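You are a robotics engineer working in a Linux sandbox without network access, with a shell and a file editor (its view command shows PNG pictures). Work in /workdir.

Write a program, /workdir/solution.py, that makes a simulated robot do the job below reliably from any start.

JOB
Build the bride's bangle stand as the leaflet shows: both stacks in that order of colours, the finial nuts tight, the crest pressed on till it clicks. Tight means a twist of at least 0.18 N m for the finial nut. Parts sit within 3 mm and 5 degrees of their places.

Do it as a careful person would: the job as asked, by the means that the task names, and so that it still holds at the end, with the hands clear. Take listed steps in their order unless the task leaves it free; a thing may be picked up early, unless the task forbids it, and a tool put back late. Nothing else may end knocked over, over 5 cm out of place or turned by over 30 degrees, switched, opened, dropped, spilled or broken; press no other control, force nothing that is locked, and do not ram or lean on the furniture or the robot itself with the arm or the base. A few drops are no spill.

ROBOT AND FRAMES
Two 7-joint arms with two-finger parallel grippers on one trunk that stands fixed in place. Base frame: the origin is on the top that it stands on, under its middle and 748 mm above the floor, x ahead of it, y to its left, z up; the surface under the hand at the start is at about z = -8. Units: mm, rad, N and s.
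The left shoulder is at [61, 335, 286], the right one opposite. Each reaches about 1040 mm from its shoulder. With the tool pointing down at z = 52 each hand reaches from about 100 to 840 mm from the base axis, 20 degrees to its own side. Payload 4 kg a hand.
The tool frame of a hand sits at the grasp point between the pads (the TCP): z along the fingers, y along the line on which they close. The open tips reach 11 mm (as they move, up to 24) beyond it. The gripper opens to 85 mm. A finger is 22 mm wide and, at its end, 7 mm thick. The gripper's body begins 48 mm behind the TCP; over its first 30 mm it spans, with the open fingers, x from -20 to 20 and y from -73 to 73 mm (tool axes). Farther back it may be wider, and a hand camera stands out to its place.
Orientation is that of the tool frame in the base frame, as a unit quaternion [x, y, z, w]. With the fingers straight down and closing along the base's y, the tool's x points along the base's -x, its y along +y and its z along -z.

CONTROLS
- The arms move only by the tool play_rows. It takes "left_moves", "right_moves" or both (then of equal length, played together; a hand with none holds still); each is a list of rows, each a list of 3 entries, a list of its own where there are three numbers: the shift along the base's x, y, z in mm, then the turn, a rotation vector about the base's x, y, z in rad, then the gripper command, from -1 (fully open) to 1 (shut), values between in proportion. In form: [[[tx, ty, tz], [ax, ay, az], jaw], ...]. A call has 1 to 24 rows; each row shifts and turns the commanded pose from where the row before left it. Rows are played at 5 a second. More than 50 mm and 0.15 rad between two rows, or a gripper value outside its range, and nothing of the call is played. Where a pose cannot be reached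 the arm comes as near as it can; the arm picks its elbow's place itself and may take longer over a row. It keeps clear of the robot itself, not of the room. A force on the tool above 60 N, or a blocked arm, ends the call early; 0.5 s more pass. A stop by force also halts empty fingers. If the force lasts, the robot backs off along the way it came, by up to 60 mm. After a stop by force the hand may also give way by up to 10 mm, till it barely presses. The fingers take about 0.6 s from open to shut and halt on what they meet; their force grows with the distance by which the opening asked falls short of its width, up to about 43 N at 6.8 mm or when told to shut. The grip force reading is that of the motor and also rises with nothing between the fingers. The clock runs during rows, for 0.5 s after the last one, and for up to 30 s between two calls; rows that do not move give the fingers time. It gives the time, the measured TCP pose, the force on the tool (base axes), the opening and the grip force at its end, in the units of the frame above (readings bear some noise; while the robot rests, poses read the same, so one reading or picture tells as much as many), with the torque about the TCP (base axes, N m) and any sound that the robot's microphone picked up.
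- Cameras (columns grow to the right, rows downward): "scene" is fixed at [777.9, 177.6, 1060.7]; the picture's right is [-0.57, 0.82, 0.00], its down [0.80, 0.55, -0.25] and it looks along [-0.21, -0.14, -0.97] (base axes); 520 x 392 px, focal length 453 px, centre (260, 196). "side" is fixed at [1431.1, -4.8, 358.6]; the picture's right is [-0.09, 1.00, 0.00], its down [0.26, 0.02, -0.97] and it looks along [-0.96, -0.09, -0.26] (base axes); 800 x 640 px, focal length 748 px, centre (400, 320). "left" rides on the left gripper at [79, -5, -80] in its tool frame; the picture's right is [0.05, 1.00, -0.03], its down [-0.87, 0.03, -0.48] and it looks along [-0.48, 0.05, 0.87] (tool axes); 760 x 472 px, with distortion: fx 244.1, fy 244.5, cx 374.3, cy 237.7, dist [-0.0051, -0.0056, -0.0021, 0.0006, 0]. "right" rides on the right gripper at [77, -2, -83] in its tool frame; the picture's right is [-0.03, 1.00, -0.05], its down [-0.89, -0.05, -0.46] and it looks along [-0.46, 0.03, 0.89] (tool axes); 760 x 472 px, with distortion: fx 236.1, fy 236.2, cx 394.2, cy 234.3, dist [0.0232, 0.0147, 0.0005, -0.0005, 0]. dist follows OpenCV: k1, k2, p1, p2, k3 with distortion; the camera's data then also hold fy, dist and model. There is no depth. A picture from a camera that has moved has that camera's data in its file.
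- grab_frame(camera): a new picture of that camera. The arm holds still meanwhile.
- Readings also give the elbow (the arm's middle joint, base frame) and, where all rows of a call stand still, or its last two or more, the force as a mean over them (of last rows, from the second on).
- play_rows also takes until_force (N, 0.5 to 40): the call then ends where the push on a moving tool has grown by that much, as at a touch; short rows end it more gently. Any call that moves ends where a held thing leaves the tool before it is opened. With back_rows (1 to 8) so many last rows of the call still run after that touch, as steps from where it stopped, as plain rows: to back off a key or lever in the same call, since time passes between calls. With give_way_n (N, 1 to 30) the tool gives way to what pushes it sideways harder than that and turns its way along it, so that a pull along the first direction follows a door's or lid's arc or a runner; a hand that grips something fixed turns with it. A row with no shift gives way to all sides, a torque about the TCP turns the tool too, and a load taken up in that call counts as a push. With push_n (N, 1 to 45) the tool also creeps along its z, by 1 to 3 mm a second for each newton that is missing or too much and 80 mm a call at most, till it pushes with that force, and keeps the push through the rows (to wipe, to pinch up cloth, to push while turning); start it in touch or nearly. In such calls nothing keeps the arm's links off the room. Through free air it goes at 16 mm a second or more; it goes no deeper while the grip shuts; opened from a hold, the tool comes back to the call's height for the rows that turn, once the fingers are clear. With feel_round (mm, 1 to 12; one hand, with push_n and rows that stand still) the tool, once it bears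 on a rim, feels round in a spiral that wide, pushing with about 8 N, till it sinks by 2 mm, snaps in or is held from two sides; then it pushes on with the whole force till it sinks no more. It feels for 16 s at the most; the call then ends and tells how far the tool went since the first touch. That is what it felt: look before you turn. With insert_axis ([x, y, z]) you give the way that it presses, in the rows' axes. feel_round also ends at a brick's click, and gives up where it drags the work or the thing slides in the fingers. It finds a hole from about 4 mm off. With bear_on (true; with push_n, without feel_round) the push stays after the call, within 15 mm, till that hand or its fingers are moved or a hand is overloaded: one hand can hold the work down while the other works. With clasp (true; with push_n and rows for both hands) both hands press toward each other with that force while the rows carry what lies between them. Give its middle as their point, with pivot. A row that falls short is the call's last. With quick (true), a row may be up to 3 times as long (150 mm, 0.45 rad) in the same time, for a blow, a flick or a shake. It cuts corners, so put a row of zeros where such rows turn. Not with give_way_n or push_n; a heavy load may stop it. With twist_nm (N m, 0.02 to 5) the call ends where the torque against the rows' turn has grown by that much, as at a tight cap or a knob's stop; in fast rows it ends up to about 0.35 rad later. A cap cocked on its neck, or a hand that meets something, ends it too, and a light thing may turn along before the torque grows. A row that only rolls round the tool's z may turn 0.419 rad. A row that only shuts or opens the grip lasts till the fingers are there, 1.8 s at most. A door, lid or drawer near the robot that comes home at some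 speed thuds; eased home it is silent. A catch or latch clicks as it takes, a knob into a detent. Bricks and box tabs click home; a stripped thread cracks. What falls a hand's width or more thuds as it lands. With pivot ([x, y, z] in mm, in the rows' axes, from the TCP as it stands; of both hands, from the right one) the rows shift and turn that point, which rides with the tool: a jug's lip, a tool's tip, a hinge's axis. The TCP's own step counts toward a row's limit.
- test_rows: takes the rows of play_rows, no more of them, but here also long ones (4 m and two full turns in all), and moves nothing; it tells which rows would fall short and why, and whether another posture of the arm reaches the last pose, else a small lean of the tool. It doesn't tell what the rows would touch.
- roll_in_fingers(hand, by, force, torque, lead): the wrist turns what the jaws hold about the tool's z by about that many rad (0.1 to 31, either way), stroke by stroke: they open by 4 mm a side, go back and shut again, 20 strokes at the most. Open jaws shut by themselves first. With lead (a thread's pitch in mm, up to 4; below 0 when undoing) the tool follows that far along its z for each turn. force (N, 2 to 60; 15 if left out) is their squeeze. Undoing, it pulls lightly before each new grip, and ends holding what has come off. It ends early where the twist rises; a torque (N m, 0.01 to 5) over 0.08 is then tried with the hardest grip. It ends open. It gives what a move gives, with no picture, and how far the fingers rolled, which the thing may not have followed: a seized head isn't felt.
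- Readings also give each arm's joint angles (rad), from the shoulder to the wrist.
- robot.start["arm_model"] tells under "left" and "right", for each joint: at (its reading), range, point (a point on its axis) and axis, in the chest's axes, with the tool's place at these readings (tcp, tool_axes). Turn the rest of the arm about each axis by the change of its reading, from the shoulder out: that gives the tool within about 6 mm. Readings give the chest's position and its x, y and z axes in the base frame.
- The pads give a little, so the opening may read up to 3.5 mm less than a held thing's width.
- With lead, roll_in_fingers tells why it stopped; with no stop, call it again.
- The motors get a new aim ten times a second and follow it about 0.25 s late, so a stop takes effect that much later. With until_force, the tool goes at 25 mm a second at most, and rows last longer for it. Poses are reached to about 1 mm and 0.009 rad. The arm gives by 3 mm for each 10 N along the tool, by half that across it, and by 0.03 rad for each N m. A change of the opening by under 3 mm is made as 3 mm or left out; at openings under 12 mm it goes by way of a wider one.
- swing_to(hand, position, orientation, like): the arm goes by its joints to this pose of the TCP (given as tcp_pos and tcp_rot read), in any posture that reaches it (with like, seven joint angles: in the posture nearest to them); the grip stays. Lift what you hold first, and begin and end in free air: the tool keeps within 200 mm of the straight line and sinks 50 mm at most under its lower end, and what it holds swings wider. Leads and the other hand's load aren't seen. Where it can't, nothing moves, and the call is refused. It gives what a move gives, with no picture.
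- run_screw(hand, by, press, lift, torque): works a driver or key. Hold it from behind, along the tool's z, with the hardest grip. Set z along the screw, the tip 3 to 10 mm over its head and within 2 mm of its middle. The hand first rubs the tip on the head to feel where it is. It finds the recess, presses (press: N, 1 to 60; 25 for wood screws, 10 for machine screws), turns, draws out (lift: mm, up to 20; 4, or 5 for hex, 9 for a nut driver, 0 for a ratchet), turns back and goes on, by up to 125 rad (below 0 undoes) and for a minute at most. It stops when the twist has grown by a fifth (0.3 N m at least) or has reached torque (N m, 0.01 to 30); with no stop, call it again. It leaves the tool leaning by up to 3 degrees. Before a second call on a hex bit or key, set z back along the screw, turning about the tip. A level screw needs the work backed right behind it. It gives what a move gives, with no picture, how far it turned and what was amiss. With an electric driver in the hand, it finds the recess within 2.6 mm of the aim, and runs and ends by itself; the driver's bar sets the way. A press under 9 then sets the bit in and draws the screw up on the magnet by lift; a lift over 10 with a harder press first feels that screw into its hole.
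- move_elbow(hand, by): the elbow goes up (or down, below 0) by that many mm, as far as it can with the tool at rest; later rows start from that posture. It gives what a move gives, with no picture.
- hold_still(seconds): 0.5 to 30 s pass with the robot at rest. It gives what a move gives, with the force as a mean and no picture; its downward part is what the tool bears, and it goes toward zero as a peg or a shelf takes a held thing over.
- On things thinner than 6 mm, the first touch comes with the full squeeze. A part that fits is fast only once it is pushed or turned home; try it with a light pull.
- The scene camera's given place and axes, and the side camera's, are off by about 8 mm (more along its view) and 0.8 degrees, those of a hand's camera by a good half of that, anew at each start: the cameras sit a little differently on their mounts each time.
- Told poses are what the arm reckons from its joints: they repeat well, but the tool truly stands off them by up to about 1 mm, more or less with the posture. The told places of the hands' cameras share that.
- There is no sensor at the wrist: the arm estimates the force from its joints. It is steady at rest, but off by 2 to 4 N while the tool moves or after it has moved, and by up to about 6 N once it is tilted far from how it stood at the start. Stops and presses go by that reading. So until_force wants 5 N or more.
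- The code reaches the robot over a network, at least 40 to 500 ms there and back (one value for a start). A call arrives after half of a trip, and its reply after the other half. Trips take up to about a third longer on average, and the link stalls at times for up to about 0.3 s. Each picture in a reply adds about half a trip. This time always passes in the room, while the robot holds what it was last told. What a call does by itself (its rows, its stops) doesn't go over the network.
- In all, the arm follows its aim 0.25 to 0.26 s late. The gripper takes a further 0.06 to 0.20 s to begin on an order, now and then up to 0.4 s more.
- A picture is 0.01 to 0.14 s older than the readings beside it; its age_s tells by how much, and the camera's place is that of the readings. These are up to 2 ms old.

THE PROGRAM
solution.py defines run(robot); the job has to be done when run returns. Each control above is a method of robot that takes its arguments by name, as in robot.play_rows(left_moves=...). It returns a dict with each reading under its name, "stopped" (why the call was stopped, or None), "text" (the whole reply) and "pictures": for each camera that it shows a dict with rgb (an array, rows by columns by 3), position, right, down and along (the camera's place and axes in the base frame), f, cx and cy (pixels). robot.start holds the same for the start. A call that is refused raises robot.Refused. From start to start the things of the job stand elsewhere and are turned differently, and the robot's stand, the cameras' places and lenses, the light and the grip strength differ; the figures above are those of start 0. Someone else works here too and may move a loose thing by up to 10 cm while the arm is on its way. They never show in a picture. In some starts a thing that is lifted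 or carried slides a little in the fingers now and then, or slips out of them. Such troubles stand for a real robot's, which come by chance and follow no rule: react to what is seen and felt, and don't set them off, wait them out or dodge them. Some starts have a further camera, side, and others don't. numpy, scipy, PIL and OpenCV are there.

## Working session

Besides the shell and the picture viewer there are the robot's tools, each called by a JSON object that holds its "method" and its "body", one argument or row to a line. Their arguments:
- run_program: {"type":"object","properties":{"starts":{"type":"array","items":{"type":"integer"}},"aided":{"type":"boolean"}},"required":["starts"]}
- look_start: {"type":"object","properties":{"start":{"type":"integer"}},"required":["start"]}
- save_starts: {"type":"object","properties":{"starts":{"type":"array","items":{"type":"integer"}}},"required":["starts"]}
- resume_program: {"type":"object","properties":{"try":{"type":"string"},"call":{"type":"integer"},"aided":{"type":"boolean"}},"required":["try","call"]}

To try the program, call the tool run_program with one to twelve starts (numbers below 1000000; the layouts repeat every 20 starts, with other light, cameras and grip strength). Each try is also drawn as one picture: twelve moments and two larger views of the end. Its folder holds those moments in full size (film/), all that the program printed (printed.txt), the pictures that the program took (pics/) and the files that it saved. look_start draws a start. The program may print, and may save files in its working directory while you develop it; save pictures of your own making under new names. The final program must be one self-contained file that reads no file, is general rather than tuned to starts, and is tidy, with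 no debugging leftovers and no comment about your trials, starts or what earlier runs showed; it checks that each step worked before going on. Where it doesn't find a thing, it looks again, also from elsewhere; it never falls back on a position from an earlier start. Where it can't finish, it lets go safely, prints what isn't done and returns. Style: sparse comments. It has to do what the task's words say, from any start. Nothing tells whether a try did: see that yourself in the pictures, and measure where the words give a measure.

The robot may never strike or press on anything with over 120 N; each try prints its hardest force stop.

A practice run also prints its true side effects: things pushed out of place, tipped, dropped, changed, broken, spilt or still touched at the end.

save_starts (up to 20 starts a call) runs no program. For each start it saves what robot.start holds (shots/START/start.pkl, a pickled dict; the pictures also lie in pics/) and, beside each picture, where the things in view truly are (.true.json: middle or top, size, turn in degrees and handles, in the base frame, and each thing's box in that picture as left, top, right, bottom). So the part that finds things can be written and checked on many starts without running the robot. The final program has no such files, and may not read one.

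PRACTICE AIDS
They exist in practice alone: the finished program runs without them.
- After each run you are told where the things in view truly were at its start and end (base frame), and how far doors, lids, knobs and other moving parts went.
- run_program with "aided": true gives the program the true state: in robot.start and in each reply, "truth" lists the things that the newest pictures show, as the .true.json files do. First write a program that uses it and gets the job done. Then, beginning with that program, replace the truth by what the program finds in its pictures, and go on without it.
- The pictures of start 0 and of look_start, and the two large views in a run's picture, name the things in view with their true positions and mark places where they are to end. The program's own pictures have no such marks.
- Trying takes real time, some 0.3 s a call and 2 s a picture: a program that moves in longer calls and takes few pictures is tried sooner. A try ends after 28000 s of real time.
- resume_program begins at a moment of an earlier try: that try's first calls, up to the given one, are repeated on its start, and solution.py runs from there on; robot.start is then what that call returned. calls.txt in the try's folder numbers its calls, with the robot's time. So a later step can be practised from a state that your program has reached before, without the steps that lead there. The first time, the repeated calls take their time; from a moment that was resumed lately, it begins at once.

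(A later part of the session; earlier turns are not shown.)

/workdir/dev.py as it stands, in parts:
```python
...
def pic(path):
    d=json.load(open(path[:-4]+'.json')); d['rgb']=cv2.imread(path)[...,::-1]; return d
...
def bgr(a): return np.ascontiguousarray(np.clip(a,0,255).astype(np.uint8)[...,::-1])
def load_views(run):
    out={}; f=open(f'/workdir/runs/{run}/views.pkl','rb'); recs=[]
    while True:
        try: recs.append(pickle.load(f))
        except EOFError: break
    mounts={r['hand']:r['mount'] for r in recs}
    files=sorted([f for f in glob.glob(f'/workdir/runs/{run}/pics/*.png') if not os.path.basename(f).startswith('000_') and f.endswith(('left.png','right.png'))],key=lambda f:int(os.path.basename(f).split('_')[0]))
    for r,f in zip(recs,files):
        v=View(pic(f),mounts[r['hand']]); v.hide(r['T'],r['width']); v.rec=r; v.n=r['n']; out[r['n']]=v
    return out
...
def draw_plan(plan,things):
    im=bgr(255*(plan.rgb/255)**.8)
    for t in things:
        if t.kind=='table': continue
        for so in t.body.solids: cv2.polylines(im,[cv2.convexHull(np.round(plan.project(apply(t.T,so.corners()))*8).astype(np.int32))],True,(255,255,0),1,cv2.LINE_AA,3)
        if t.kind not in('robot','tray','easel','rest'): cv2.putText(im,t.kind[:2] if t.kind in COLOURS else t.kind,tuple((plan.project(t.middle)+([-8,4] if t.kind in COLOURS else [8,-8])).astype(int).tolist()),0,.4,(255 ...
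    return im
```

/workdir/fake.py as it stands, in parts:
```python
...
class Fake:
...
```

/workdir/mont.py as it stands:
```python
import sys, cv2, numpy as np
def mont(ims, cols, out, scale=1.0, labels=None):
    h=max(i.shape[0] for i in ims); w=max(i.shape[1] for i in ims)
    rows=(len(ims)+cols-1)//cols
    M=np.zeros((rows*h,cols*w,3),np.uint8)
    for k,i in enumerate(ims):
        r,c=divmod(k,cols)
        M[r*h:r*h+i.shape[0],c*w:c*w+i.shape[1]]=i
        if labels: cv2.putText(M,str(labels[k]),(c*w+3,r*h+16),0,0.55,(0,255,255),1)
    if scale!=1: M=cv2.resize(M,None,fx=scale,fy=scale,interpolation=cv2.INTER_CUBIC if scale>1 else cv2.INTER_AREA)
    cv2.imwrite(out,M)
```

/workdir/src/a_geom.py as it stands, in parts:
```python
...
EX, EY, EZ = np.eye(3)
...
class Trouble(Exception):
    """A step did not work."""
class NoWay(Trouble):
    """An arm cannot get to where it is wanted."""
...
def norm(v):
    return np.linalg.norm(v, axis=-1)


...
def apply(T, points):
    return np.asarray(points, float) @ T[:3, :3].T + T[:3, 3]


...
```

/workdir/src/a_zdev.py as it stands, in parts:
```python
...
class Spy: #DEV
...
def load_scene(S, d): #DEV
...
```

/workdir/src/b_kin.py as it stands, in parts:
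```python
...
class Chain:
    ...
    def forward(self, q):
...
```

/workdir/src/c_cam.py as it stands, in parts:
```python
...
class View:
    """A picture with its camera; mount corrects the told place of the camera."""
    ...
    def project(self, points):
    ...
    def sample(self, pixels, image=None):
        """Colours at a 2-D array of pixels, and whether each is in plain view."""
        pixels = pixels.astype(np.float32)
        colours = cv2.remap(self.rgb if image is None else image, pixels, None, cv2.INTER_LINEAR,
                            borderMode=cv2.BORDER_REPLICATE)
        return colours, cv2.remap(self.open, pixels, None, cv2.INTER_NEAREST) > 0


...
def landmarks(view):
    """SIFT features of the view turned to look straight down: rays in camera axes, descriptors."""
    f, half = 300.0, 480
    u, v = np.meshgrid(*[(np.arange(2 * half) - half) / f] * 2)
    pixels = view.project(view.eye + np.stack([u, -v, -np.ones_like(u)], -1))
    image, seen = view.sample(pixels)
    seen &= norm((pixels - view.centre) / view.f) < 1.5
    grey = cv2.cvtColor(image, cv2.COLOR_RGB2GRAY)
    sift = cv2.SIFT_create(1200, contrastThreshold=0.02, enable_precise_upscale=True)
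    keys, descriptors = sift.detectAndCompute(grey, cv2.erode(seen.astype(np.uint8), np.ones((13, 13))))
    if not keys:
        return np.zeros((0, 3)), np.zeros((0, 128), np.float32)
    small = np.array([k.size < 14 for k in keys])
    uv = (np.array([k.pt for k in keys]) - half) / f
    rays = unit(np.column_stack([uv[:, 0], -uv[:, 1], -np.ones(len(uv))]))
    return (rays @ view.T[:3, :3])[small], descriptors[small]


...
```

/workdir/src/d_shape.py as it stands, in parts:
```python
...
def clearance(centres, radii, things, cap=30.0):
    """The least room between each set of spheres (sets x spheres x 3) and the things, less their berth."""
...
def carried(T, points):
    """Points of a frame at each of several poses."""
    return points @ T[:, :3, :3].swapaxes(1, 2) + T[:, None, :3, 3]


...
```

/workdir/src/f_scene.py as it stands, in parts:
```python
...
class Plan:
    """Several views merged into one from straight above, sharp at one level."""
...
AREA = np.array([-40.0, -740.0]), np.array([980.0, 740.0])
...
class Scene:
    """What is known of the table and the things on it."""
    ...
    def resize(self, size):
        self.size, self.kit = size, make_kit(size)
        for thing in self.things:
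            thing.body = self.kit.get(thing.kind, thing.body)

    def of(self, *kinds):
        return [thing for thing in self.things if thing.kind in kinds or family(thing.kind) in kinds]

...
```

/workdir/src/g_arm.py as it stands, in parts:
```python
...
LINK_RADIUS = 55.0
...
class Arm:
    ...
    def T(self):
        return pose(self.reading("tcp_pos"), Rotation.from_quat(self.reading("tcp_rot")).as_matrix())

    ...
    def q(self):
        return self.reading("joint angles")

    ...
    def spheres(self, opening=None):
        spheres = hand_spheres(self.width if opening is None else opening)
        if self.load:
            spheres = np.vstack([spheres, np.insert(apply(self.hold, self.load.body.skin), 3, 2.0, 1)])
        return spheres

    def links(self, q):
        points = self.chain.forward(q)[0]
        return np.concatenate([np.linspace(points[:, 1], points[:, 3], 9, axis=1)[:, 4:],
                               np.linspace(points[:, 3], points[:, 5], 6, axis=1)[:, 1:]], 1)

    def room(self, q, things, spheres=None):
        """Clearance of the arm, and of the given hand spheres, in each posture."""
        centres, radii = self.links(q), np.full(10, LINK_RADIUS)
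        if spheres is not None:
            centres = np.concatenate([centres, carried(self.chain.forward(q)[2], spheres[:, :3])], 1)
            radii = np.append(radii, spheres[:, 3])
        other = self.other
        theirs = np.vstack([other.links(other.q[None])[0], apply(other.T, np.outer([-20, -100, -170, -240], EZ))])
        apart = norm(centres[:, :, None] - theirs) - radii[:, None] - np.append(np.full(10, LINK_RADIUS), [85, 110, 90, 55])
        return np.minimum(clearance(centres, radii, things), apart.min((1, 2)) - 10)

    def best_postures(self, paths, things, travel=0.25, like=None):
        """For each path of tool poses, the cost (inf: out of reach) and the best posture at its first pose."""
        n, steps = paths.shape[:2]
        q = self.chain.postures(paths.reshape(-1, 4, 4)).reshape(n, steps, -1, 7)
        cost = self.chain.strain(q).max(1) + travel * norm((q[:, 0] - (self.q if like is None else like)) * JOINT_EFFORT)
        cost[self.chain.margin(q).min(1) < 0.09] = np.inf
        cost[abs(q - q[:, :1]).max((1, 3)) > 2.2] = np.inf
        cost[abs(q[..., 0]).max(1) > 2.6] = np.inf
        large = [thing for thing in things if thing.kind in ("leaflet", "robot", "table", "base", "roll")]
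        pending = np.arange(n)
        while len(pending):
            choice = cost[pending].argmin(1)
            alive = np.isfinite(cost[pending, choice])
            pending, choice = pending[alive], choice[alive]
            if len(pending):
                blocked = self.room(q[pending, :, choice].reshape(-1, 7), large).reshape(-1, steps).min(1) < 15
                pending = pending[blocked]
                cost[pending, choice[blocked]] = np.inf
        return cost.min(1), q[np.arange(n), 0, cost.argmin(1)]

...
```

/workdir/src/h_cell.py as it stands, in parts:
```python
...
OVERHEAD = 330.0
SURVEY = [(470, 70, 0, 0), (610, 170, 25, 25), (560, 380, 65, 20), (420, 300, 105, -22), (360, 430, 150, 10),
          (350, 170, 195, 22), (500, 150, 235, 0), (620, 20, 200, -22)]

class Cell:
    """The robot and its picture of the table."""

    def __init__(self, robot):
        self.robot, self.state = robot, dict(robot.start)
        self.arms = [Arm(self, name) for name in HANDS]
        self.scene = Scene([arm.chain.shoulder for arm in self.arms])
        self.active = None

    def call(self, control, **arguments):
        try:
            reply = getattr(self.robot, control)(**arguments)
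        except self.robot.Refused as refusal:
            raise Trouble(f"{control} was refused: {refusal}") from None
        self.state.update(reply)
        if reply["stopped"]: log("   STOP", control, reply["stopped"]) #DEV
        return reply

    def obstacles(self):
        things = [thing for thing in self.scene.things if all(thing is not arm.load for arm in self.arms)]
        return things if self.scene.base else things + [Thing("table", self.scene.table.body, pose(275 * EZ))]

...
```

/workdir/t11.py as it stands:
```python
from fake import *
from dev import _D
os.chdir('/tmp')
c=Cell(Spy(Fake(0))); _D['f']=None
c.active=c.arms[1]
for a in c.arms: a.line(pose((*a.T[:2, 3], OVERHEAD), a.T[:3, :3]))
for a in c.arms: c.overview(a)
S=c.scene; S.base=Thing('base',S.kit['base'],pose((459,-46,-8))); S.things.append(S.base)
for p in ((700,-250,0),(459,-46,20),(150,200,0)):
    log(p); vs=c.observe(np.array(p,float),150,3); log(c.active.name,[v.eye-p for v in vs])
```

{"method": "run_program", "body": {
  "starts": [20,21,22,23,24,25],
  "aided": true
}}

```text
start 20: the program ran to its end; ended at 137 s after 89 calls; force stops 0; side effects: none; picture: runs/005_start20/film.png
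truly, at the start (base frame, mm): bangle stand base middle [459.0, -46.0, 59.0], turned 20.0 degrees; velvet roll middle [709.0, -377.0, 47.0], turned -59.0 degrees; bridal kada middle [376.0, 204.0, 9.0], turned 74.0 degrees; bridal bangle middle [261.0, 343.0, 8.0], turned -10.0 degrees; bridal bangle middle [648.0, -68.0, 6.0], turned 150.0 degrees; bridal bangle middle [295.0, 115.0, 7.0], turned -7.0 degrees; bridal bangle middle [753.0, -297.0, 7.0], turned 137.0 degrees; bridal kada middle [736.0, -104.0, 8.0], turned -168.0 degrees; velvet roll middle [204.0, -20.0, 16.0], turned 128.0 degrees; bridal kada middle [713.0, -207.0, 8.0], turned 39.0 degrees; bridal bangle middle [624.0, -155.0, 7.0], turned -74.0 degrees; bridal bangle middle [259.0, 199.0, 7.0], turned 61.0 degrees; bridal bangle middle [796.0, -165.0, 6.0], turned -178.0 degrees; bridal bangle middle [317.0, 258.0, 8.0], turned 165.0 degrees; bridal kada middle [177.0, 247.0, 9.0], turned 47.0 degrees; cross bar middle [139.0, 132.0, 14.0], turned 132.0 degrees
truly, at the end (base frame, mm): bangle stand base middle [459.0, -46.0, 59.0], turned 20.0 degrees; velvet roll middle [709.0, -377.0, 47.0], turned -59.0 degrees; bridal kada middle [376.0, 204.0, 9.0], turned 74.0 degrees; bridal bangle middle [261.0, 343.0, 8.0], turned -10.0 degrees; bridal bangle middle [648.0, -68.0, 6.0], turned 150.0 degrees; bridal bangle middle [295.0, 115.0, 7.0], turned -7.0 degrees; bridal bangle middle [753.0, -297.0, 7.0], turned 137.0 degrees; bridal kada middle [736.0, -104.0, 8.0], turned -168.0 degrees; velvet roll middle [204.0, -20.0, 16.0], turned 128.0 degrees; bridal kada middle [713.0, -207.0, 8.0], turned 39.0 degrees; bridal bangle middle [624.0, -155.0, 7.0], turned -74.0 degrees; bridal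 bangle middle [259.0, 199.0, 7.0], turned 61.0 degrees; bridal bangle middle [796.0, -165.0, 6.0], turned -178.0 degrees; bridal bangle middle [317.0, 258.0, 8.0], turned 165.0 degrees; bridal kada middle [177.0, 247.0, 9.0], turned 47.0 degrees; cross bar middle [139.0, 132.0, 14.0], turned 132.0 degrees

start 21: the program ran to its end; ended at 21 s after 22 calls; force stops 0; side effects: none; picture: runs/005_start21/film.png
truly, at the start (base frame, mm): bangle stand base middle [446.0, 15.0, 61.0], turned 41.0 degrees; velvet roll middle [470.0, -353.0, 49.0], turned -105.0 degrees; bridal kada middle [558.0, -258.0, 9.0], turned -151.0 degrees; bridal bangle middle [667.0, -299.0, 7.0], turned 1.0 degrees; bridal bangle middle [646.0, -123.0, 7.0], turned 170.0 degrees; bridal bangle middle [495.0, 394.0, 7.0], turned 27.0 degrees; bridal bangle middle [551.0, -344.0, 7.0], turned 155.0 degrees; bridal kada middle [632.0, -208.0, 9.0], turned 10.0 degrees; velvet roll middle [214.0, 316.0, 41.0], turned -121.0 degrees; bridal kada middle [618.0, 453.0, 7.0], turned -103.0 degrees; bridal bangle middle [583.0, 327.0, 8.0], turned 71.0 degrees; bridal bangle middle [532.0, -165.0, 7.0], turned -28.0 degrees; bridal bangle middle [456.0, 314.0, 7.0], turned -21.0 degrees; bridal bangle middle [576.0, 244.0, 8.0], turned 52.0 degrees; bridal kada middle [476.0, 223.0, 9.0], turned -137.0 degrees; cross bar middle [384.0, 344.0, 14.0], turned -80.0 degrees
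truly, at the end (base frame, mm): bangle stand base middle [446.0, 15.0, 61.0], turned 41.0 degrees; velvet roll middle [470.0, -353.0, 49.0], turned -105.0 degrees; bridal kada middle [558.0, -258.0, 9.0], turned -151.0 degrees; bridal bangle middle [667.0, -299.0, 7.0], turned 1.0 degrees; bridal bangle middle [646.0, -123.0, 7.0], turned 170.0 degrees; bridal bangle middle [495.0, 394.0, 7.0], turned 27.0 degrees; bridal bangle middle [551.0, -344.0, 7.0], turned 155.0 degrees; bridal kada middle [632.0, -208.0, 9.0], turned 10.0 degrees; velvet roll middle [214.0, 316.0, 41.0], turned -121.0 degrees; bridal kada middle [618.0, 453.0, 7.0], turned -103.0 degrees; bridal bangle middle [583.0, 327.0, 8.0], turned 71.0 degrees; bridal bangle middle [532.0, -165.0, 7.0], turned -28.0 degrees; bridal bangle middle [456.0, 314.0, 7.0], turned -21.0 degrees; bridal bangle middle [576.0, 244.0, 8.0], turned 52.0 degrees; bridal kada middle [476.0, 223.0, 9.0], turned -137.0 degrees; cross bar middle [384.0, 344.0, 14.0], turned -80.0 degrees
~~~~~^^^^^
  File "solution.py", line 1522, in use
    self.park(arm.other)
    ~~~~~~~~~^^^^^^^^^^^
  File "solution.py", line 1517, in park
    arm.travel(poses[cost.argmin()], q[cost.argmin()])
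    ~~~~~~~~~~^^^^^^^^^^^^^^^^^^^^^^^^^^^^^^^^^^^^^^^^
  File "solution.py", line 1427, in travel
    raise NoWay(f"no clear way for the {self.name} arm")
<run_path>.NoWay: no clear way for the left arm

start 22: the program ran to its end; ended at 101 s after 86 calls; force stops 0; side effects: none; picture: runs/005_start22/film.png
truly, at the start (base frame, mm): bangle stand base middle [499.0, -107.0, 59.0], turned 165.0 degrees; velvet roll middle [409.0, -415.0, 47.0], turned -150.0 degrees; bridal kada middle [523.0, -388.0, 8.0], turned 120.0 degrees; bridal bangle middle [541.0, -315.0, 7.0], turned -142.0 degrees; bridal bangle middle [700.0, 213.0, 6.0], turned 18.0 degrees; bridal bangle middle [632.0, -328.0, 6.0], turned 11.0 degrees; bridal bangle middle [574.0, 176.0, 7.0], turned -128.0 degrees; bridal kada middle [593.0, -400.0, 8.0], turned -110.0 degrees; velvet roll middle [371.0, 234.0, 39.0], turned 92.0 degrees; bridal kada middle [497.0, 109.0, 8.0], turned 20.0 degrees; bridal bangle middle [567.0, -491.0, 7.0], turned -28.0 degrees; bridal bangle middle [589.0, 251.0, 6.0], turned -147.0 degrees; bridal bangle middle [651.0, 134.0, 6.0], turned 65.0 degrees; bridal bangle middle [648.0, 21.0, 4.0], turned 160.0 degrees; bridal kada middle [497.0, -454.0, 8.0], turned 58.0 degrees; cross bar middle [506.0, 271.0, 12.0], turned -103.0 degrees
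truly, at the end (base frame, mm): bangle stand base middle [499.0, -107.0, 59.0], turned 165.0 degrees; velvet roll middle [409.0, -415.0, 47.0], turned -150.0 degrees; bridal kada middle [523.0, -388.0, 8.0], turned 120.0 degrees; bridal bangle middle [541.0, -315.0, 7.0], turned -142.0 degrees; bridal bangle middle [700.0, 213.0, 6.0], turned 18.0 degrees; bridal bangle middle [632.0, -328.0, 6.0], turned 11.0 degrees; bridal bangle middle [574.0, 176.0, 7.0], turned -128.0 degrees; bridal kada middle [593.0, -400.0, 8.0], turned -110.0 degrees; velvet roll middle [371.0, 234.0, 39.0], turned 92.0 degrees; bridal kada middle [497.0, 109.0, 8.0], turned 20.0 degrees; bridal bangle middle [567.0, -491.0, 7.0], turned -28.0 degrees; bridal bangle middle [589.0, 251.0, 6.0], turned -147.0 degrees; bridal bangle middle [651.0, 134.0, 6.0], turned 65.0 degrees; bridal bangle middle [648.0, 21.0, 4.0], turned 160.0 degrees; bridal kada middle [497.0, -454.0, 8.0], turned 58.0 degrees; cross bar middle [506.0, 271.0, 12.0], turned -103.0 degrees

start 23: the program ran to its end; ended at 148 s after 88 calls; force stops 0; side effects: none; picture: runs/005_start23/film.png
truly, at the start (base frame, mm): bangle stand base middle [412.0, 128.0, 58.0], turned -56.0 degrees; velvet roll middle [438.0, -251.0, 46.0], turned 75.0 degrees; bridal kada middle [531.0, -110.0, 7.0], turned 22.0 degrees; bridal bangle middle [624.0, -219.0, 6.0], turned 49.0 degrees; bridal bangle middle [639.0, -121.0, 5.0], turned -34.0 degrees; bridal bangle middle [475.0, 532.0, 6.0], turned -143.0 degrees; bridal bangle middle [539.0, -263.0, 3.0], turned -152.0 degrees; bridal kada middle [612.0, 12.0, 7.0], turned -77.0 degrees; velvet roll middle [410.0, 290.0, 47.0], turned 37.0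 degrees; bridal kada middle [562.0, 561.0, 8.0], turned -179.0 degrees; bridal bangle middle [504.0, 359.0, 6.0], turned -64.0 degrees; bridal bangle middle [508.0, -30.0, 5.0], turned -7.0 degrees; bridal bangle middle [589.0, 471.0, 6.0], turned -175.0 degrees; bridal bangle middle [631.0, 349.0, 6.0], turned -127.0 degrees; bridal kada middle [507.0, 443.0, 8.0], turned -111.0 degrees; cross bar middle [402.0, 466.0, 12.0], turned 114.0 degrees
truly, at the end (base frame, mm): bangle stand base middle [412.0, 128.0, 58.0], turned -56.0 degrees; velvet roll middle [438.0, -251.0, 46.0], turned 75.0 degrees; bridal kada middle [531.0, -110.0, 7.0], turned 22.0 degrees; bridal bangle middle [624.0, -219.0, 6.0], turned 49.0 degrees; bridal bangle middle [639.0, -121.0, 5.0], turned -34.0 degrees; bridal bangle middle [475.0, 532.0, 6.0], turned -143.0 degrees; bridal bangle middle [539.0, -263.0, 3.0], turned -152.0 degrees; bridal kada middle [612.0, 12.0, 7.0], turned -77.0 degrees; velvet roll middle [410.0, 290.0, 47.0], turned 37.0 degrees; bridal kada middle [562.0, 561.0, 8.0], turned -179.0 degrees; bridal bangle middle [504.0, 359.0, 6.0], turned -64.0 degrees; bridal bangle middle [508.0, -30.0, 5.0], turned -7.0 degrees; bridal bangle middle [589.0, 471.0, 6.0], turned -175.0 degrees; bridal bangle middle [631.0, 349.0, 6.0], turned -127.0 degrees; bridal kada middle [507.0, 443.0, 8.0], turned -111.0 degrees; cross bar middle [402.0, 466.0, 12.0], turned 114.0 degrees

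start 24: the program ran to its end; ended at 108 s after 87 calls; force stops 0; side effects: none; picture: runs/005_start24/film.png
truly, at the start (base frame, mm): bangle stand base middle [445.0, 27.0, 58.0], turned -4.0 degrees; velvet roll middle [357.0, -348.0, 46.0], turned 52.0 degrees; bridal kada middle [459.0, -339.0, 8.0], turned 141.0 degrees; bridal bangle middle [619.0, 221.0, 7.0], turned 108.0 degrees; bridal bangle middle [447.0, -232.0, 6.0], turned -84.0 degrees; bridal bangle middle [579.0, -373.0, 6.0], turned 98.0 degrees; bridal bangle middle [513.0, 328.0, 7.0], turned -89.0 degrees; bridal kada middle [521.0, -303.0, 8.0], turned 146.0 degrees; velvet roll middle [376.0, 93.0, 31.0], turned 168.0 degrees; bridal kada middle [685.0, 355.0, 5.0], turned -60.0 degrees; bridal bangle middle [466.0, 164.0, 7.0], turned -172.0 degrees; bridal bangle middle [527.0, -203.0, 6.0], turned -141.0 degrees; bridal bangle middle [456.0, 257.0, 7.0], turned -176.0 degrees; bridal bangle middle [601.0, 123.0, 7.0], turned -73.0 degrees; bridal kada middle [476.0, -414.0, 8.0], turned -65.0 degrees; cross bar middle [390.0, 315.0, 13.0], turned -91.0 degrees
truly, at the end (base frame, mm): bangle stand base middle [445.0, 27.0, 58.0], turned -4.0 degrees; velvet roll middle [357.0, -348.0, 46.0], turned 52.0 degrees; bridal kada middle [459.0, -339.0, 8.0], turned 141.0 degrees; bridal bangle middle [619.0, 221.0, 7.0], turned 108.0 degrees; bridal bangle middle [447.0, -232.0, 6.0], turned -84.0 degrees; bridal bangle middle [579.0, -373.0, 6.0], turned 98.0 degrees; bridal bangle middle [513.0, 328.0, 7.0], turned -89.0 degrees; bridal kada middle [521.0, -303.0, 8.0], turned 146.0 degrees; velvet roll middle [376.0, 93.0, 31.0], turned 168.0 degrees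; bridal kada middle [685.0, 355.0, 5.0], turned -60.0 degrees; bridal bangle middle [466.0, 164.0, 7.0], turned -172.0 degrees; bridal bangle middle [527.0, -203.0, 6.0], turned -141.0 degrees; bridal bangle middle [456.0, 257.0, 7.0], turned -176.0 degrees; bridal bangle middle [601.0, 123.0, 7.0], turned -73.0 degrees; bridal kada middle [476.0, -414.0, 8.0], turned -65.0 degrees; cross bar middle [390.0, 315.0, 13.0], turned -91.0 degrees

start 25: the program ran to its end; ended at 117 s after 84 calls; force stops 0; side effects: none; picture: runs/005_start25/film.png
truly, at the start (base frame, mm): bangle stand base middle [494.0, 112.0, 64.0], turned 175.0 degrees; velvet roll middle [445.0, -244.0, 52.0], turned -127.0 degrees; bridal kada middle [550.0, -169.0, 12.0], turned -98.0 degrees; bridal bangle middle [666.0, -268.0, 11.0], turned -13.0 degrees; bridal bangle middle [564.0, -255.0, 10.0], turned 1.0 degrees; bridal bangle middle [531.0, -74.0, 10.0], turned -117.0 degrees; bridal bangle middle [653.0, 403.0, 12.0], turned 13.0 degrees; bridal kada middle [639.0, -122.0, 12.0], turned 82.0 degrees; velvet roll middle [330.0, 408.0, 44.0], turned -133.0 degrees; bridal kada middle [684.0, 509.0, 11.0], turned -46.0 degrees; bridal bangle middle [533.0, 311.0, 12.0], turned 114.0 degrees; bridal bangle middle [567.0, 463.0, 11.0], turned 179.0 degrees; bridal bangle middle [615.0, -44.0, 10.0], turned -54.0 degrees; bridal bangle middle [637.0, 233.0, 3.0], turned 162.0 degrees; bridal kada middle [558.0, 384.0, 13.0], turned 141.0 degrees; cross bar middle [447.0, 438.0, 17.0], turned 88.0 degrees
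truly, at the end (base frame, mm): bangle stand base middle [494.0, 112.0, 64.0], turned 175.0 degrees; velvet roll middle [445.0, -244.0, 52.0], turned -127.0 degrees; bridal kada middle [550.0, -169.0, 12.0], turned -98.0 degrees; bridal bangle middle [666.0, -268.0, 11.0], turned -13.0 degrees; bridal bangle middle [564.0, -255.0, 10.0], turned 1.0 degrees; bridal bangle middle [531.0, -74.0, 10.0], turned -117.0 degrees; bridal bangle middle [653.0, 403.0, 12.0], turned 13.0 degrees; bridal kada middle [639.0, -122.0, 12.0], turned 82.0 degrees; velvet roll middle [330.0, 408.0, 44.0], turned -133.0 degrees; bridal kada middle [684.0, 509.0, 11.0], turned -46.0 degrees; bridal bangle middle [533.0, 311.0, 12.0], turned 114.0 degrees; bridal bangle middle [567.0, 463.0, 11.0], turned 179.0 degrees; bridal bangle middle [615.0, -44.0, 10.0], turned -54.0 degrees; bridal bangle middle [637.0, 233.0, 3.0], turned 162.0 degrees; bridal kada middle [558.0, 384.0, 13.0], turned 141.0 degrees; cross bar middle [447.0, 438.0, 17.0], turned 88.0 degrees
```

```bash
cd /workdir; awk 'NR%3==1' /tmp/mon.txt | head -20 | tr '\n' ';'; echo; for s in 20 21 22 23 24 25; do tail -1 runs/005_start$s/log.txt; done; grep -v seen runs/005_start20/log.txt | cut -c1-150 | head -60; grep -v seen runs/005_start21/log.txt | head -14
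```

```text
17:51:09 351 1 0.29;17:51:39 335 1 0.18;17:52:09 611 17 0.17;17:52:39 928 21 0.34;17:53:09 1385 21 0.96;17:53:39 1461 21 1.15;17:54:09 1625 17 1.38;17:54:39 384 2 1.27;
[89 136s 139r] {'roll': 2, 'ring': 12, 'bar': 1, 'crest': 1, 'holder': 1, 'nut': 2, 'rest': 2} 34.48 459640
[22 21s 21r] {'roll': 0, 'ring': 0, 'bar': 0, 'crest': 0, 'holder': 0, 'nut': 0, 'rest': 0} 3.56 366588
[86 101s 113r] {'roll': 2, 'ring': 12, 'bar': 1, 'crest': 1, 'holder': 1, 'nut': 2, 'rest': 0} 32.83 460400
[88 147s 141r] {'roll': 2, 'ring': 12, 'bar': 1, 'crest': 0, 'holder': 1, 'nut': 1, 'rest': 1} 35.17 457760
[87 108s 119r] {'roll': 2, 'ring': 12, 'bar': 1, 'crest': 1, 'holder': 1, 'nut': 2, 'rest': 2} 36.23 461512
[84 117s 122r] {'roll': 2, 'ring': 12, 'bar': 1, 'crest': 1, 'holder': 1, 'nut': 1, 'rest': 0} 35.95 458524
[4 4s 3r]    glide 5 dq [ 0.17  0.05  0.28  0.03 -0.07  0.03  0.11] miss [0.37 0.2 ]
[5 6s 4r]    glide 3 dq [ 0.2  -0.03  0.32 -0.02 -0.11 -0.02  0.12] miss [1.17 0.  ]
[8 10s 7r]    glide 6 dq [-0.17  0.01 -0.28  0.    0.15  0.03 -0.1 ] miss [1.54 0.3 ]
[11 15s 11r]    glide 11 dq [-0.1   0.02 -0.19 -0.01  0.09 -0.01 -0.07] miss [0.71 0.36]
[14 19s 14r]    glide 9 dq [-0.11  0.   -0.15 -0.    0.03  0.01 -0.03] miss [0.81 0.11]
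[17 23s 17r]    glide 10 dq [ 0.21 -0.01  0.2   0.01  0.01 -0.01 -0.01] miss [0.7  0.35]
[20 26s 20r]    glide 7 dq [-0.48 -0.25 -0.11 -0.02 -0.39  0.07  0.48] miss [0.6  0.45]
[22 30s 24r]    swing dq [ 0.04 -0.01  0.07  0.   -0.03  0.    0.03]
[25 34s 26r]    glide 7 dq [-0.04  0.04 -0.12 -0.02  0.09  0.04 -0.04] miss [1.06 0.14]
[26 34s 30r] mount left [-2.8   4.05 14.06 -0.79 -0.19 -2.93] 2174 0.11
[28 42s 35r]    glide 13 dq [-0.17  0.01 -0.21 -0.    0.04 -0.   -0.04] miss [0.55 0.36]
[31 53s 41r]    glide 43 dq [ 0.11 -0.    0.16  0.01 -0.05  0.    0.05] miss [1.98 0.34]
[34 56s 44r]    glide 6 dq [ 0.2   0.    0.34  0.01 -0.19 -0.03  0.13] miss [1.3  0.33]
[37 60s 47r]    glide 11 dq [ 0.23  0.01  0.43  0.01 -0.19  0.06  0.16] miss [0.97 0.27]
[40 63s 49r]    glide 9 dq [ 0.38  0.01  0.51  0.01 -0.11 -0.04  0.13] miss [1.1  0.33]
[43 66s 52r]    glide 9 dq [-0.65  0.14 -0.45  0.02 -0.19  0.    0.25] miss [1.36 0.59]
[46 70s 55r]    glide 7 dq [-1.2  -0.08 -0.97 -0.03 -0.24 -0.06  0.3 ] miss [1.35 0.49]
[49 74s 58r]    glide 10 dq [ 0.02  0.02  0.02 -0.02  0.01 -0.   -0.  ] miss [0.88 0.3 ]
[52 78s 61r]    glide 7 dq [-0.07  0.05 -0.19 -0.02  0.13  0.05 -0.06] miss [1.32 0.27]
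[53 78s 65r] mount right [-5.58  2.33  3.91  1.63 -1.29 -1.99] 2416 0.14
[53 78s 76r] tray [ 690.53 -208.39] 53.8 [133.2  119.28] 0.67
[53 78s 76r] tray [260.8  193.67] 47.1 [140.16 121.27] 0.65
[55 93s 85r]    glide 5 dq [-0.11  0.09 -0.32 -0.02  0.27  0.07 -0.14] miss [0.67 0.3 ]
[58 97s 88r]    glide 6 dq [-0.06  0.05 -0.16 -0.01  0.13  0.02 -0.09] miss [2.07 0.4 ]
[60 99s 90r]    glide 3 dq [-0.1   0.07 -0.27 -0.02  0.23  0.06 -0.11] miss [0.99 0.52]
[63 102s 93r]    glide 6 dq [-0.13  0.1  -0.43 -0.02  0.38  0.09 -0.18] miss [0.32 0.46]
[66 105s 95r]    glide 6 dq [-0.17  0.13 -0.34 -0.02  0.27  0.1  -0.21] miss [0.83 0.17]
[69 109s 98r]    glide 7 dq [-0.11  0.22 -0.32 -0.03  0.2   0.02 -0.27] miss [0.51 0.13]
[72 114s 102r]    glide 16 dq [-0.87  0.28 -1.37 -0.04  0.43  0.1  -0.44] miss [1.15 0.47]
[74 118s 105r]    glide 10 dq [-0.48  0.06 -0.59 -0.02  0.26  0.03 -0.27] miss [1.64 0.11]
[75 121s 107r]    swing dq [ 0.01  0.    0.02 -0.   -0.01  0.    0.01]
[78 124s 109r]    glide 5 dq [-0.22  0.02 -0.26 -0.01  0.11  0.01 -0.12] miss [0.55 0.47]
[80 127s 112r]    glide 3 dq [-0.16  0.01 -0.19 -0.    0.1   0.   -0.1 ] miss [1.21 0.18]
[82 130s 114r]    glide 3 dq [-0.14  0.02 -0.18 -0.01  0.1   0.   -0.1 ] miss [1.36 0.18]
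[85 132s 116r]    glide 4 dq [-0.14  0.02 -0.25 -0.01  0.18  0.01 -0.13] miss [0.74 0.38]
[88 136s 119r]    glide 7 dq [ 0.04 -0.    0.09 -0.01 -0.06  0.    0.04] miss [2.19 0.21]
[89 136s 123r] mount left [-2.71  4.11 14.65 -0.74 -0.22 -2.87] 2963 0.14
[89 136s 128r] mount right [-5.6   2.34  4.    1.67 -1.29 -1.93] 3266 0.17
[89 136s 139r] {'roll': 2, 'ring': 12, 'bar': 1, 'crest': 1, 'holder': 1, 'nut': 2, 'rest': 2} 34.48 459640
[4 6s 4r]    glide 10 dq [-0.31  0.02 -0.38 -0.01  0.07  0.01 -0.07] miss [1.54 0.29]
[6 7s 5r]    glide 4 dq [-0.17  0.17 -0.41 -0.03  0.24  0.09 -0.21] miss [1.17 0.11]
[9 10s 7r]    glide 6 dq [-0.14  0.11 -0.33 -0.02  0.22  0.1  -0.11] miss [0.73 0.27]
[12 13s 10r]    glide 11 dq [-0.16  0.12 -0.42 -0.02  0.25  0.02 -0.19] miss [0.46 0.28]
[15 16s 12r]    glide 9 dq [ 0.08  0.01  0.11 -0.02 -0.01 -0.01  0.02] miss [0.78 0.49]
[18 19s 15r]    glide 10 dq [-0.46  0.01 -0.42 -0.01 -0.03  0.01  0.04] miss [0.81 0.47]
[21 21s 17r]    glide 7 dq [-0.63 -0.39 -0.06 -0.03 -0.56  0.17  0.69] miss [1.26 0.57]
[22 21s 18r]     no clear way for the left arm
[22 21s 18r]     no clear way for the left arm
[22 21s 21r] mount left [-3.89  1.22  4.28  1.11 -0.09 -1.67] 1269 0.12
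[22 21s 21r] Traceback (most recent call last):
  File "solution.py", line 1603, in run
    try: c.survey()
         ~~~~~~~~^^
```

```bash
cd /workdir && cat > /tmp/x.py <<'E'
import sys; sys.path.insert(0,'/workdir')
from fake import *
from dev import _D
os.chdir('/tmp')
c=Cell(Spy(Fake(1))); _D['f']=None
V=load_views('005_start21'); r=V[max(V)].rec; a=c.arms[0]
th=c.obstacles(); q=r['q']; print(q, r['T'][:3,3], a.chain.forward(q[None])[0][0,[3,5]])
c.state['right_tcp_pos']=[380,-540,390]; c.state['right_joint angles']=[-.58,.16,0,1.41,0,1.57,2.33]
for t in th: print(t.kind,a.room(q[None],[t],a.spheres()),a.room(q[None],[t]))
for s in (20,23):
  for n,v in load_views(f'005_start{s}').items(): print(n,v.rec['hand'],v.rec['q'])
E
python3 /tmp/x.py; grep -A25 '^# 4 ' runs/005_start20/replies.txt | cut -c1-200
```

```text
[-1.05 -0.65 -1.02  1.94 -0.52  1.2  -0.05] [349.9 168.9 329.4] [[-75.69 109.67 617.7 ]
 [236.6  146.71 616.08]]
table [30.] [30.]
robot [1.08] [1.08]
robot [30.] [30.]
robot [30.] [30.]
table [30.] [30.]
6 left [ 0.15  0.35 -0.47  1.4   0.16  1.43  2.53]
9 left [ 0.25  0.5  -0.28  1.21  0.43  1.25  2.13]
12 left [-0.39  0.55 -0.19  1.11 -0.19  1.68  2.13]
15 left [ 0.24  0.27 -0.15  1.55  0.35  1.57  0.89]
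18 left [-0.26 -0.07  0.2   1.86 -0.14  1.24  1.02]
21 left [-0.91 -0.5  -1.06  1.95 -0.35  1.1  -0.26]
23 left [-0.49  0.35 -0.84  1.52  0.01  1.46 -1.29]
26 left [ 0.42  0.69 -0.64  0.99  0.77  1.56 -1.55]
32 right [ 0.59  0.31  0.16  1.42 -0.05  1.42  2.72]
35 right [0.61 0.48 0.34 1.22 0.09 1.2  2.35]
38 right [-0.06  0.55  0.43  1.14 -0.47  1.75  2.36]
41 right [0.73 0.27 0.51 1.56 0.21 1.52 1.05]
44 right [ 0.36 -0.09  0.76  1.87 -0.08  1.25  0.95]
47 right [-0.4  -0.2  -0.96  1.94  0.12  1.04 -0.8 ]
50 right [-0.53  0.36 -0.9   1.52  0.03  1.46 -1.31]
53 right [ 0.39  0.7  -0.7   0.99  0.81  1.58 -1.57]
56 right [ 0.2   0.98 -0.76  1.04  0.63  1.33 -1.48]
59 right [ 0.09  0.88 -0.62  1.19  0.49  1.22 -2.17]
61 right [-0.07  0.96 -0.71  1.05  0.58  1.32 -1.59]
64 right [-0.    1.06 -0.85  0.9   0.72  1.42 -0.85]
67 right [ 0.13  0.78 -0.91  1.55  0.65  1.14 -1.39]
70 right [-0.12  0.54 -1.38  1.81  0.19  1.42 -1.12]
76 left [ 0.48  0.25  0.02  2.19 -0.    0.7  -2.56]
79 left [ 0.98  0.23 -0.26  2.24  0.1   0.68 -2.78]
81 left [ 0.84  0.36 -0.19  2.02  0.11  0.77 -2.57]
83 left [ 0.56  0.41 -0.18  1.95  0.11  0.79 -2.28]
86 left [ 0.63  0.74 -0.25  1.3   0.18  1.12 -1.95]
89 left [ 0.81  0.69 -0.41  1.09 -0.06  1.19 -2.14]
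6 left [ 0.45  0.31 -0.03  1.41  0.01  1.42  2.67]
9 left [0.48 0.48 0.12 1.21 0.21 1.22 2.26]
12 left [-0.18  0.53  0.2   1.13 -0.37  1.71  2.28]
15 left [0.56 0.26 0.28 1.56 0.26 1.53 0.99]
18 left [ 0.14 -0.08  0.57  1.86 -0.1   1.25  0.97]
21 left [-0.66 -0.32 -1.07  1.95 -0.07  1.03 -0.57]
25 left [-0.5   0.35 -0.85  1.52  0.01  1.46 -1.29]
28 left [ 0.41  0.69 -0.65  0.98  0.78  1.57 -1.55]
33 right [ 0.5   0.31  0.04  1.41 -0.01  1.43  2.69]
36 right [0.54 0.48 0.22 1.22 0.16 1.2  2.3 ]
39 right [-0.13  0.54  0.29  1.13 -0.41  1.73  2.3 ]
42 right [0.6  0.27 0.34 1.56 0.25 1.53 1.01]
45 right [ 0.2  -0.09  0.62  1.87 -0.1   1.24  0.97]
48 right [-0.56 -0.26 -1.03  1.94  0.02  1.04 -0.68]
51 right [-0.62  0.42 -1.08  1.52  0.12  1.46 -1.41]
54 right [ 0.37  0.72 -0.77  0.97  0.85  1.61 -1.58]
57 right [ 0.24  0.97 -0.8   1.09  0.67  1.32 -2.01]
59 right [ 0.44  0.71 -0.52  1.48  0.39  1.04 -2.52]
61 right [ 0.15  0.63 -0.55  1.65  0.38  0.98 -2.3 ]
63 right [ 0.14  0.85 -0.63  1.26  0.49  1.19 -1.84]
66 right [ 0.67  0.87 -0.69  1.16  0.54  1.28 -1.96]
69 right [ 0.73  0.57 -0.78  1.36  0.4   1.36 -2.14]
74 left [-0.62  0.48 -0.26  1.87  0.16  0.81 -1.82]
77 left [-0.32  0.47 -0.33  1.91  0.21  0.8  -2.01]
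80 left [-0.23  0.64 -0.54  1.62  0.37  1.   -1.48]
82 left [-0.41  0.66 -0.42  1.53  0.3   1.01 -1.56]
85 left [ 0.19  0.48 -0.47  1.84  0.28  0.89 -2.26]
88 left [ 0.36  0.61 -1.    1.46  0.12  1.36 -1.5 ]
# 4 play_rows {'right_moves': (5, array([ -76.3, -168. ,   59.5]), -1.0)} 
 t: 4.4
left_tcp_pos: [538.4, 71.9, 330.2]
left_tcp_rot: [0.001, 1.0, 0.0, 0.001]
left_wrist_force: [-0.2, -2.9, -0.8]
left_ft_torque: [0.46, -0.01, -0.15]
left_width: 85.1
left_grip_force: 0.1
left_joint angles: [0.295, 0.613, -0.426, 0.981, 0.239, 1.59, 2.498]
left_elbow: [291.1, 266.0, 631.9]
right_tcp_pos: [379.7, -539.9, 389.8]
right_tcp_rot: [-0.001, 1.0, 0.001, 0.001]
right_wrist_force: [0.1, 0.1, 0.5]
right_ft_torque: [0.13, 0.03, 0.05]
right_width: 85.1
right_grip_force: 0.0
right_joint angles: [0.379, 0.314, 1.353, 1.443, -0.309, 1.627, -2.194]
right_elbow: [190.0, -288.8, 684.0]
right joints allow a turn about the tool's z of: [1.396, -5.585]
chest position: [0.3, -0.1, 285.7]
chest axes: [[1.0, -0.0001, 0.0], [0.0001, 1.0, 0.0], [0.0, 0.0, 1.0]]
# 5 play_rows {'left_moves': (3, array([-88.4,  58.1,  -0.2]), -1.0)} 
 t: 6.5
left_tcp_pos: [451.1, 130.0, 330.4]
left_tcp_rot: [0.0, 1.0, 0.0, 0.0]
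left_wrist_force: [1.3, -1.5, 2.3]
```

```bash
cd /workdir && python3 - <<'E'
s=open('src/g_arm.py').read()
old=s[s.index("    def room(self"):s.index("    def best_postures")]
s=s.replace(old,'''    def room(self, q, things, spheres=None):
        """Clearance of the arm in each posture; with hand spheres, on a way where it minds its own links."""
        centres, radii = self.links(q), np.full(10, LINK_RADIUS)
        room = clearance(centres, radii, [thing for thing in things if spheres is None or thing.kind != "robot"])
        if spheres is not None:
            centres, radii = carried(self.chain.forward(q)[2], spheres[:, :3]), spheres[:, 3]
            room = np.minimum(room, clearance(centres, radii, things))
        other = self.other
        theirs = np.vstack([other.links(other.q[None])[0], apply(other.T, np.outer([-20, -100, -170, -240], EZ))])
        apart = norm(centres[:, :, None] - theirs) - radii[:, None] - np.append(np.full(10, LINK_RADIUS), [85, 110, 90, 55])
        return np.minimum(room, apart.min((1, 2)) - 10)

''')
open('src/g_arm.py','w').write(s)
s=open('src/h_cell.py').read()
old=s[s.index("SURVEY ="):s.index("class Cell")]
s=s.replace(old,'''SURVEY = [(450, 130, 0, 0), (620, 170, 25, -20), (530, 380, 70, 22), (420, 320, 105, -22), (360, 450, 150, -12),
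          (360, 170, 190, -12), (450, 230, 235, 0), (580, 40, 225, 22)]


''').replace('raise Trouble(f"{control} was refused','raise NoWay(f"{control} was refused')
open('src/h_cell.py','w').write(s)
s=open('src/c_cam.py').read()
old=s[s.index("    f, half = 300.0, 480"):s.index("    small = np.array")]
s=s.replace(old,'''    f, half = 300.0, 440
    u, v = np.meshgrid(*[(np.arange(1.5, 2 * half, 4) - half) / f] * 2)
    pixels = cv2.resize(np.float32(view.project(view.eye + np.stack([u, -v, -np.ones_like(u)], -1))), None, fx=4, fy=4)
    image, seen = view.sample(pixels)
    seen &= norm((pixels - view.centre) / view.f) < 1.5
    mask = cv2.erode(seen.astype(np.uint8), np.ones((13, 13)), borderValue=0)
    left, top, columns, rows = cv2.boundingRect(seen.astype(np.uint8))
    window = np.s_[top:top + rows, left:left + columns]
    sift = cv2.SIFT_create(1200, contrastThreshold=0.02, enable_precise_upscale=True)
    keys, descriptors = sift.detectAndCompute(cv2.cvtColor(image, cv2.COLOR_RGB2GRAY)[window], mask[window])
    if not keys:
        return np.zeros((0, 3)), np.zeros((0, 128), np.float32)
''').replace("(np.array([k.pt for k in keys]) - half) / f","(np.array([k.pt for k in keys]) + (left, top) - half) / f")
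open('src/c_cam.py','w').write(s)
s=open('dev.py').read()
s=s.replace("mounts={r['hand']:r['mount'] for r in recs}","mounts={r['hand']:r['mount'] for r in recs}; casts={r['hand']:r.get('cast',0) for r in recs}").replace("View(pic(f),mounts[r['hand']])","View(pic(f),mounts[r['hand']],casts[r['hand']])").replace("def load_views(run):","def load_views(run,lo=0,hi=1e9):").replace("        v=View(pic(f),mounts","        if not lo<=r['n']<=hi: continue\n        v=View(pic(f),mounts")
s+='''def scene_of(run,f='scene.pkl'): return load_scene(Scene([(60,330),(60,-330)]),pickle.load(open(f'/workdir/runs/{run}/{f}','rb')))
def table_pic(S,V,step=1.2,w=1000,h=470):
    P=Plan(V,S.level+16,*AREA,step,S.of('leaflet','robot')); im=draw_plan(P,S.things)
    x=S.leaflet.T[:2,0]; y=np.array([x[1],-x[0]]); c=P.project(np.mean([t.p for t in S.of('tray')],0))-y*20; w,h=int(w/step),int(h/step)
    return cv2.warpAffine(im,np.column_stack([-x,y,c+x*w/2-y*h/2]),(w,h),flags=cv2.INTER_LINEAR|cv2.WARP_INVERSE_MAP)
'''
open('dev.py','w').write(s)
E
python3 t11.py | tail -3; cat > t12.py <<'E'
from dev import *
runs=sys.argv[1:]
mont([table_pic(scene_of(r),list(load_views(r).values())) for r in runs],2,'v/a.png',labels=runs)
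E
python3 t12.py 005_start2{0,2,3,4,5}
```

```text
[71 58s 1r]    glide 1 dq [-0.02  0.06 -0.06 -0.02  0.07  0.04 -0.04] miss [0. 0.]
[73 59s 1r]    glide 1 dq [-0.02  0.06 -0.06 -0.02  0.07  0.04 -0.04] miss [0. 0.]
[74 59s 1r] right [array([ 247.4, -466.8,  391.9]), array([ 247.4, -466.8,  391.9]), array([ 247.4, -466.8,  391.9])]
```

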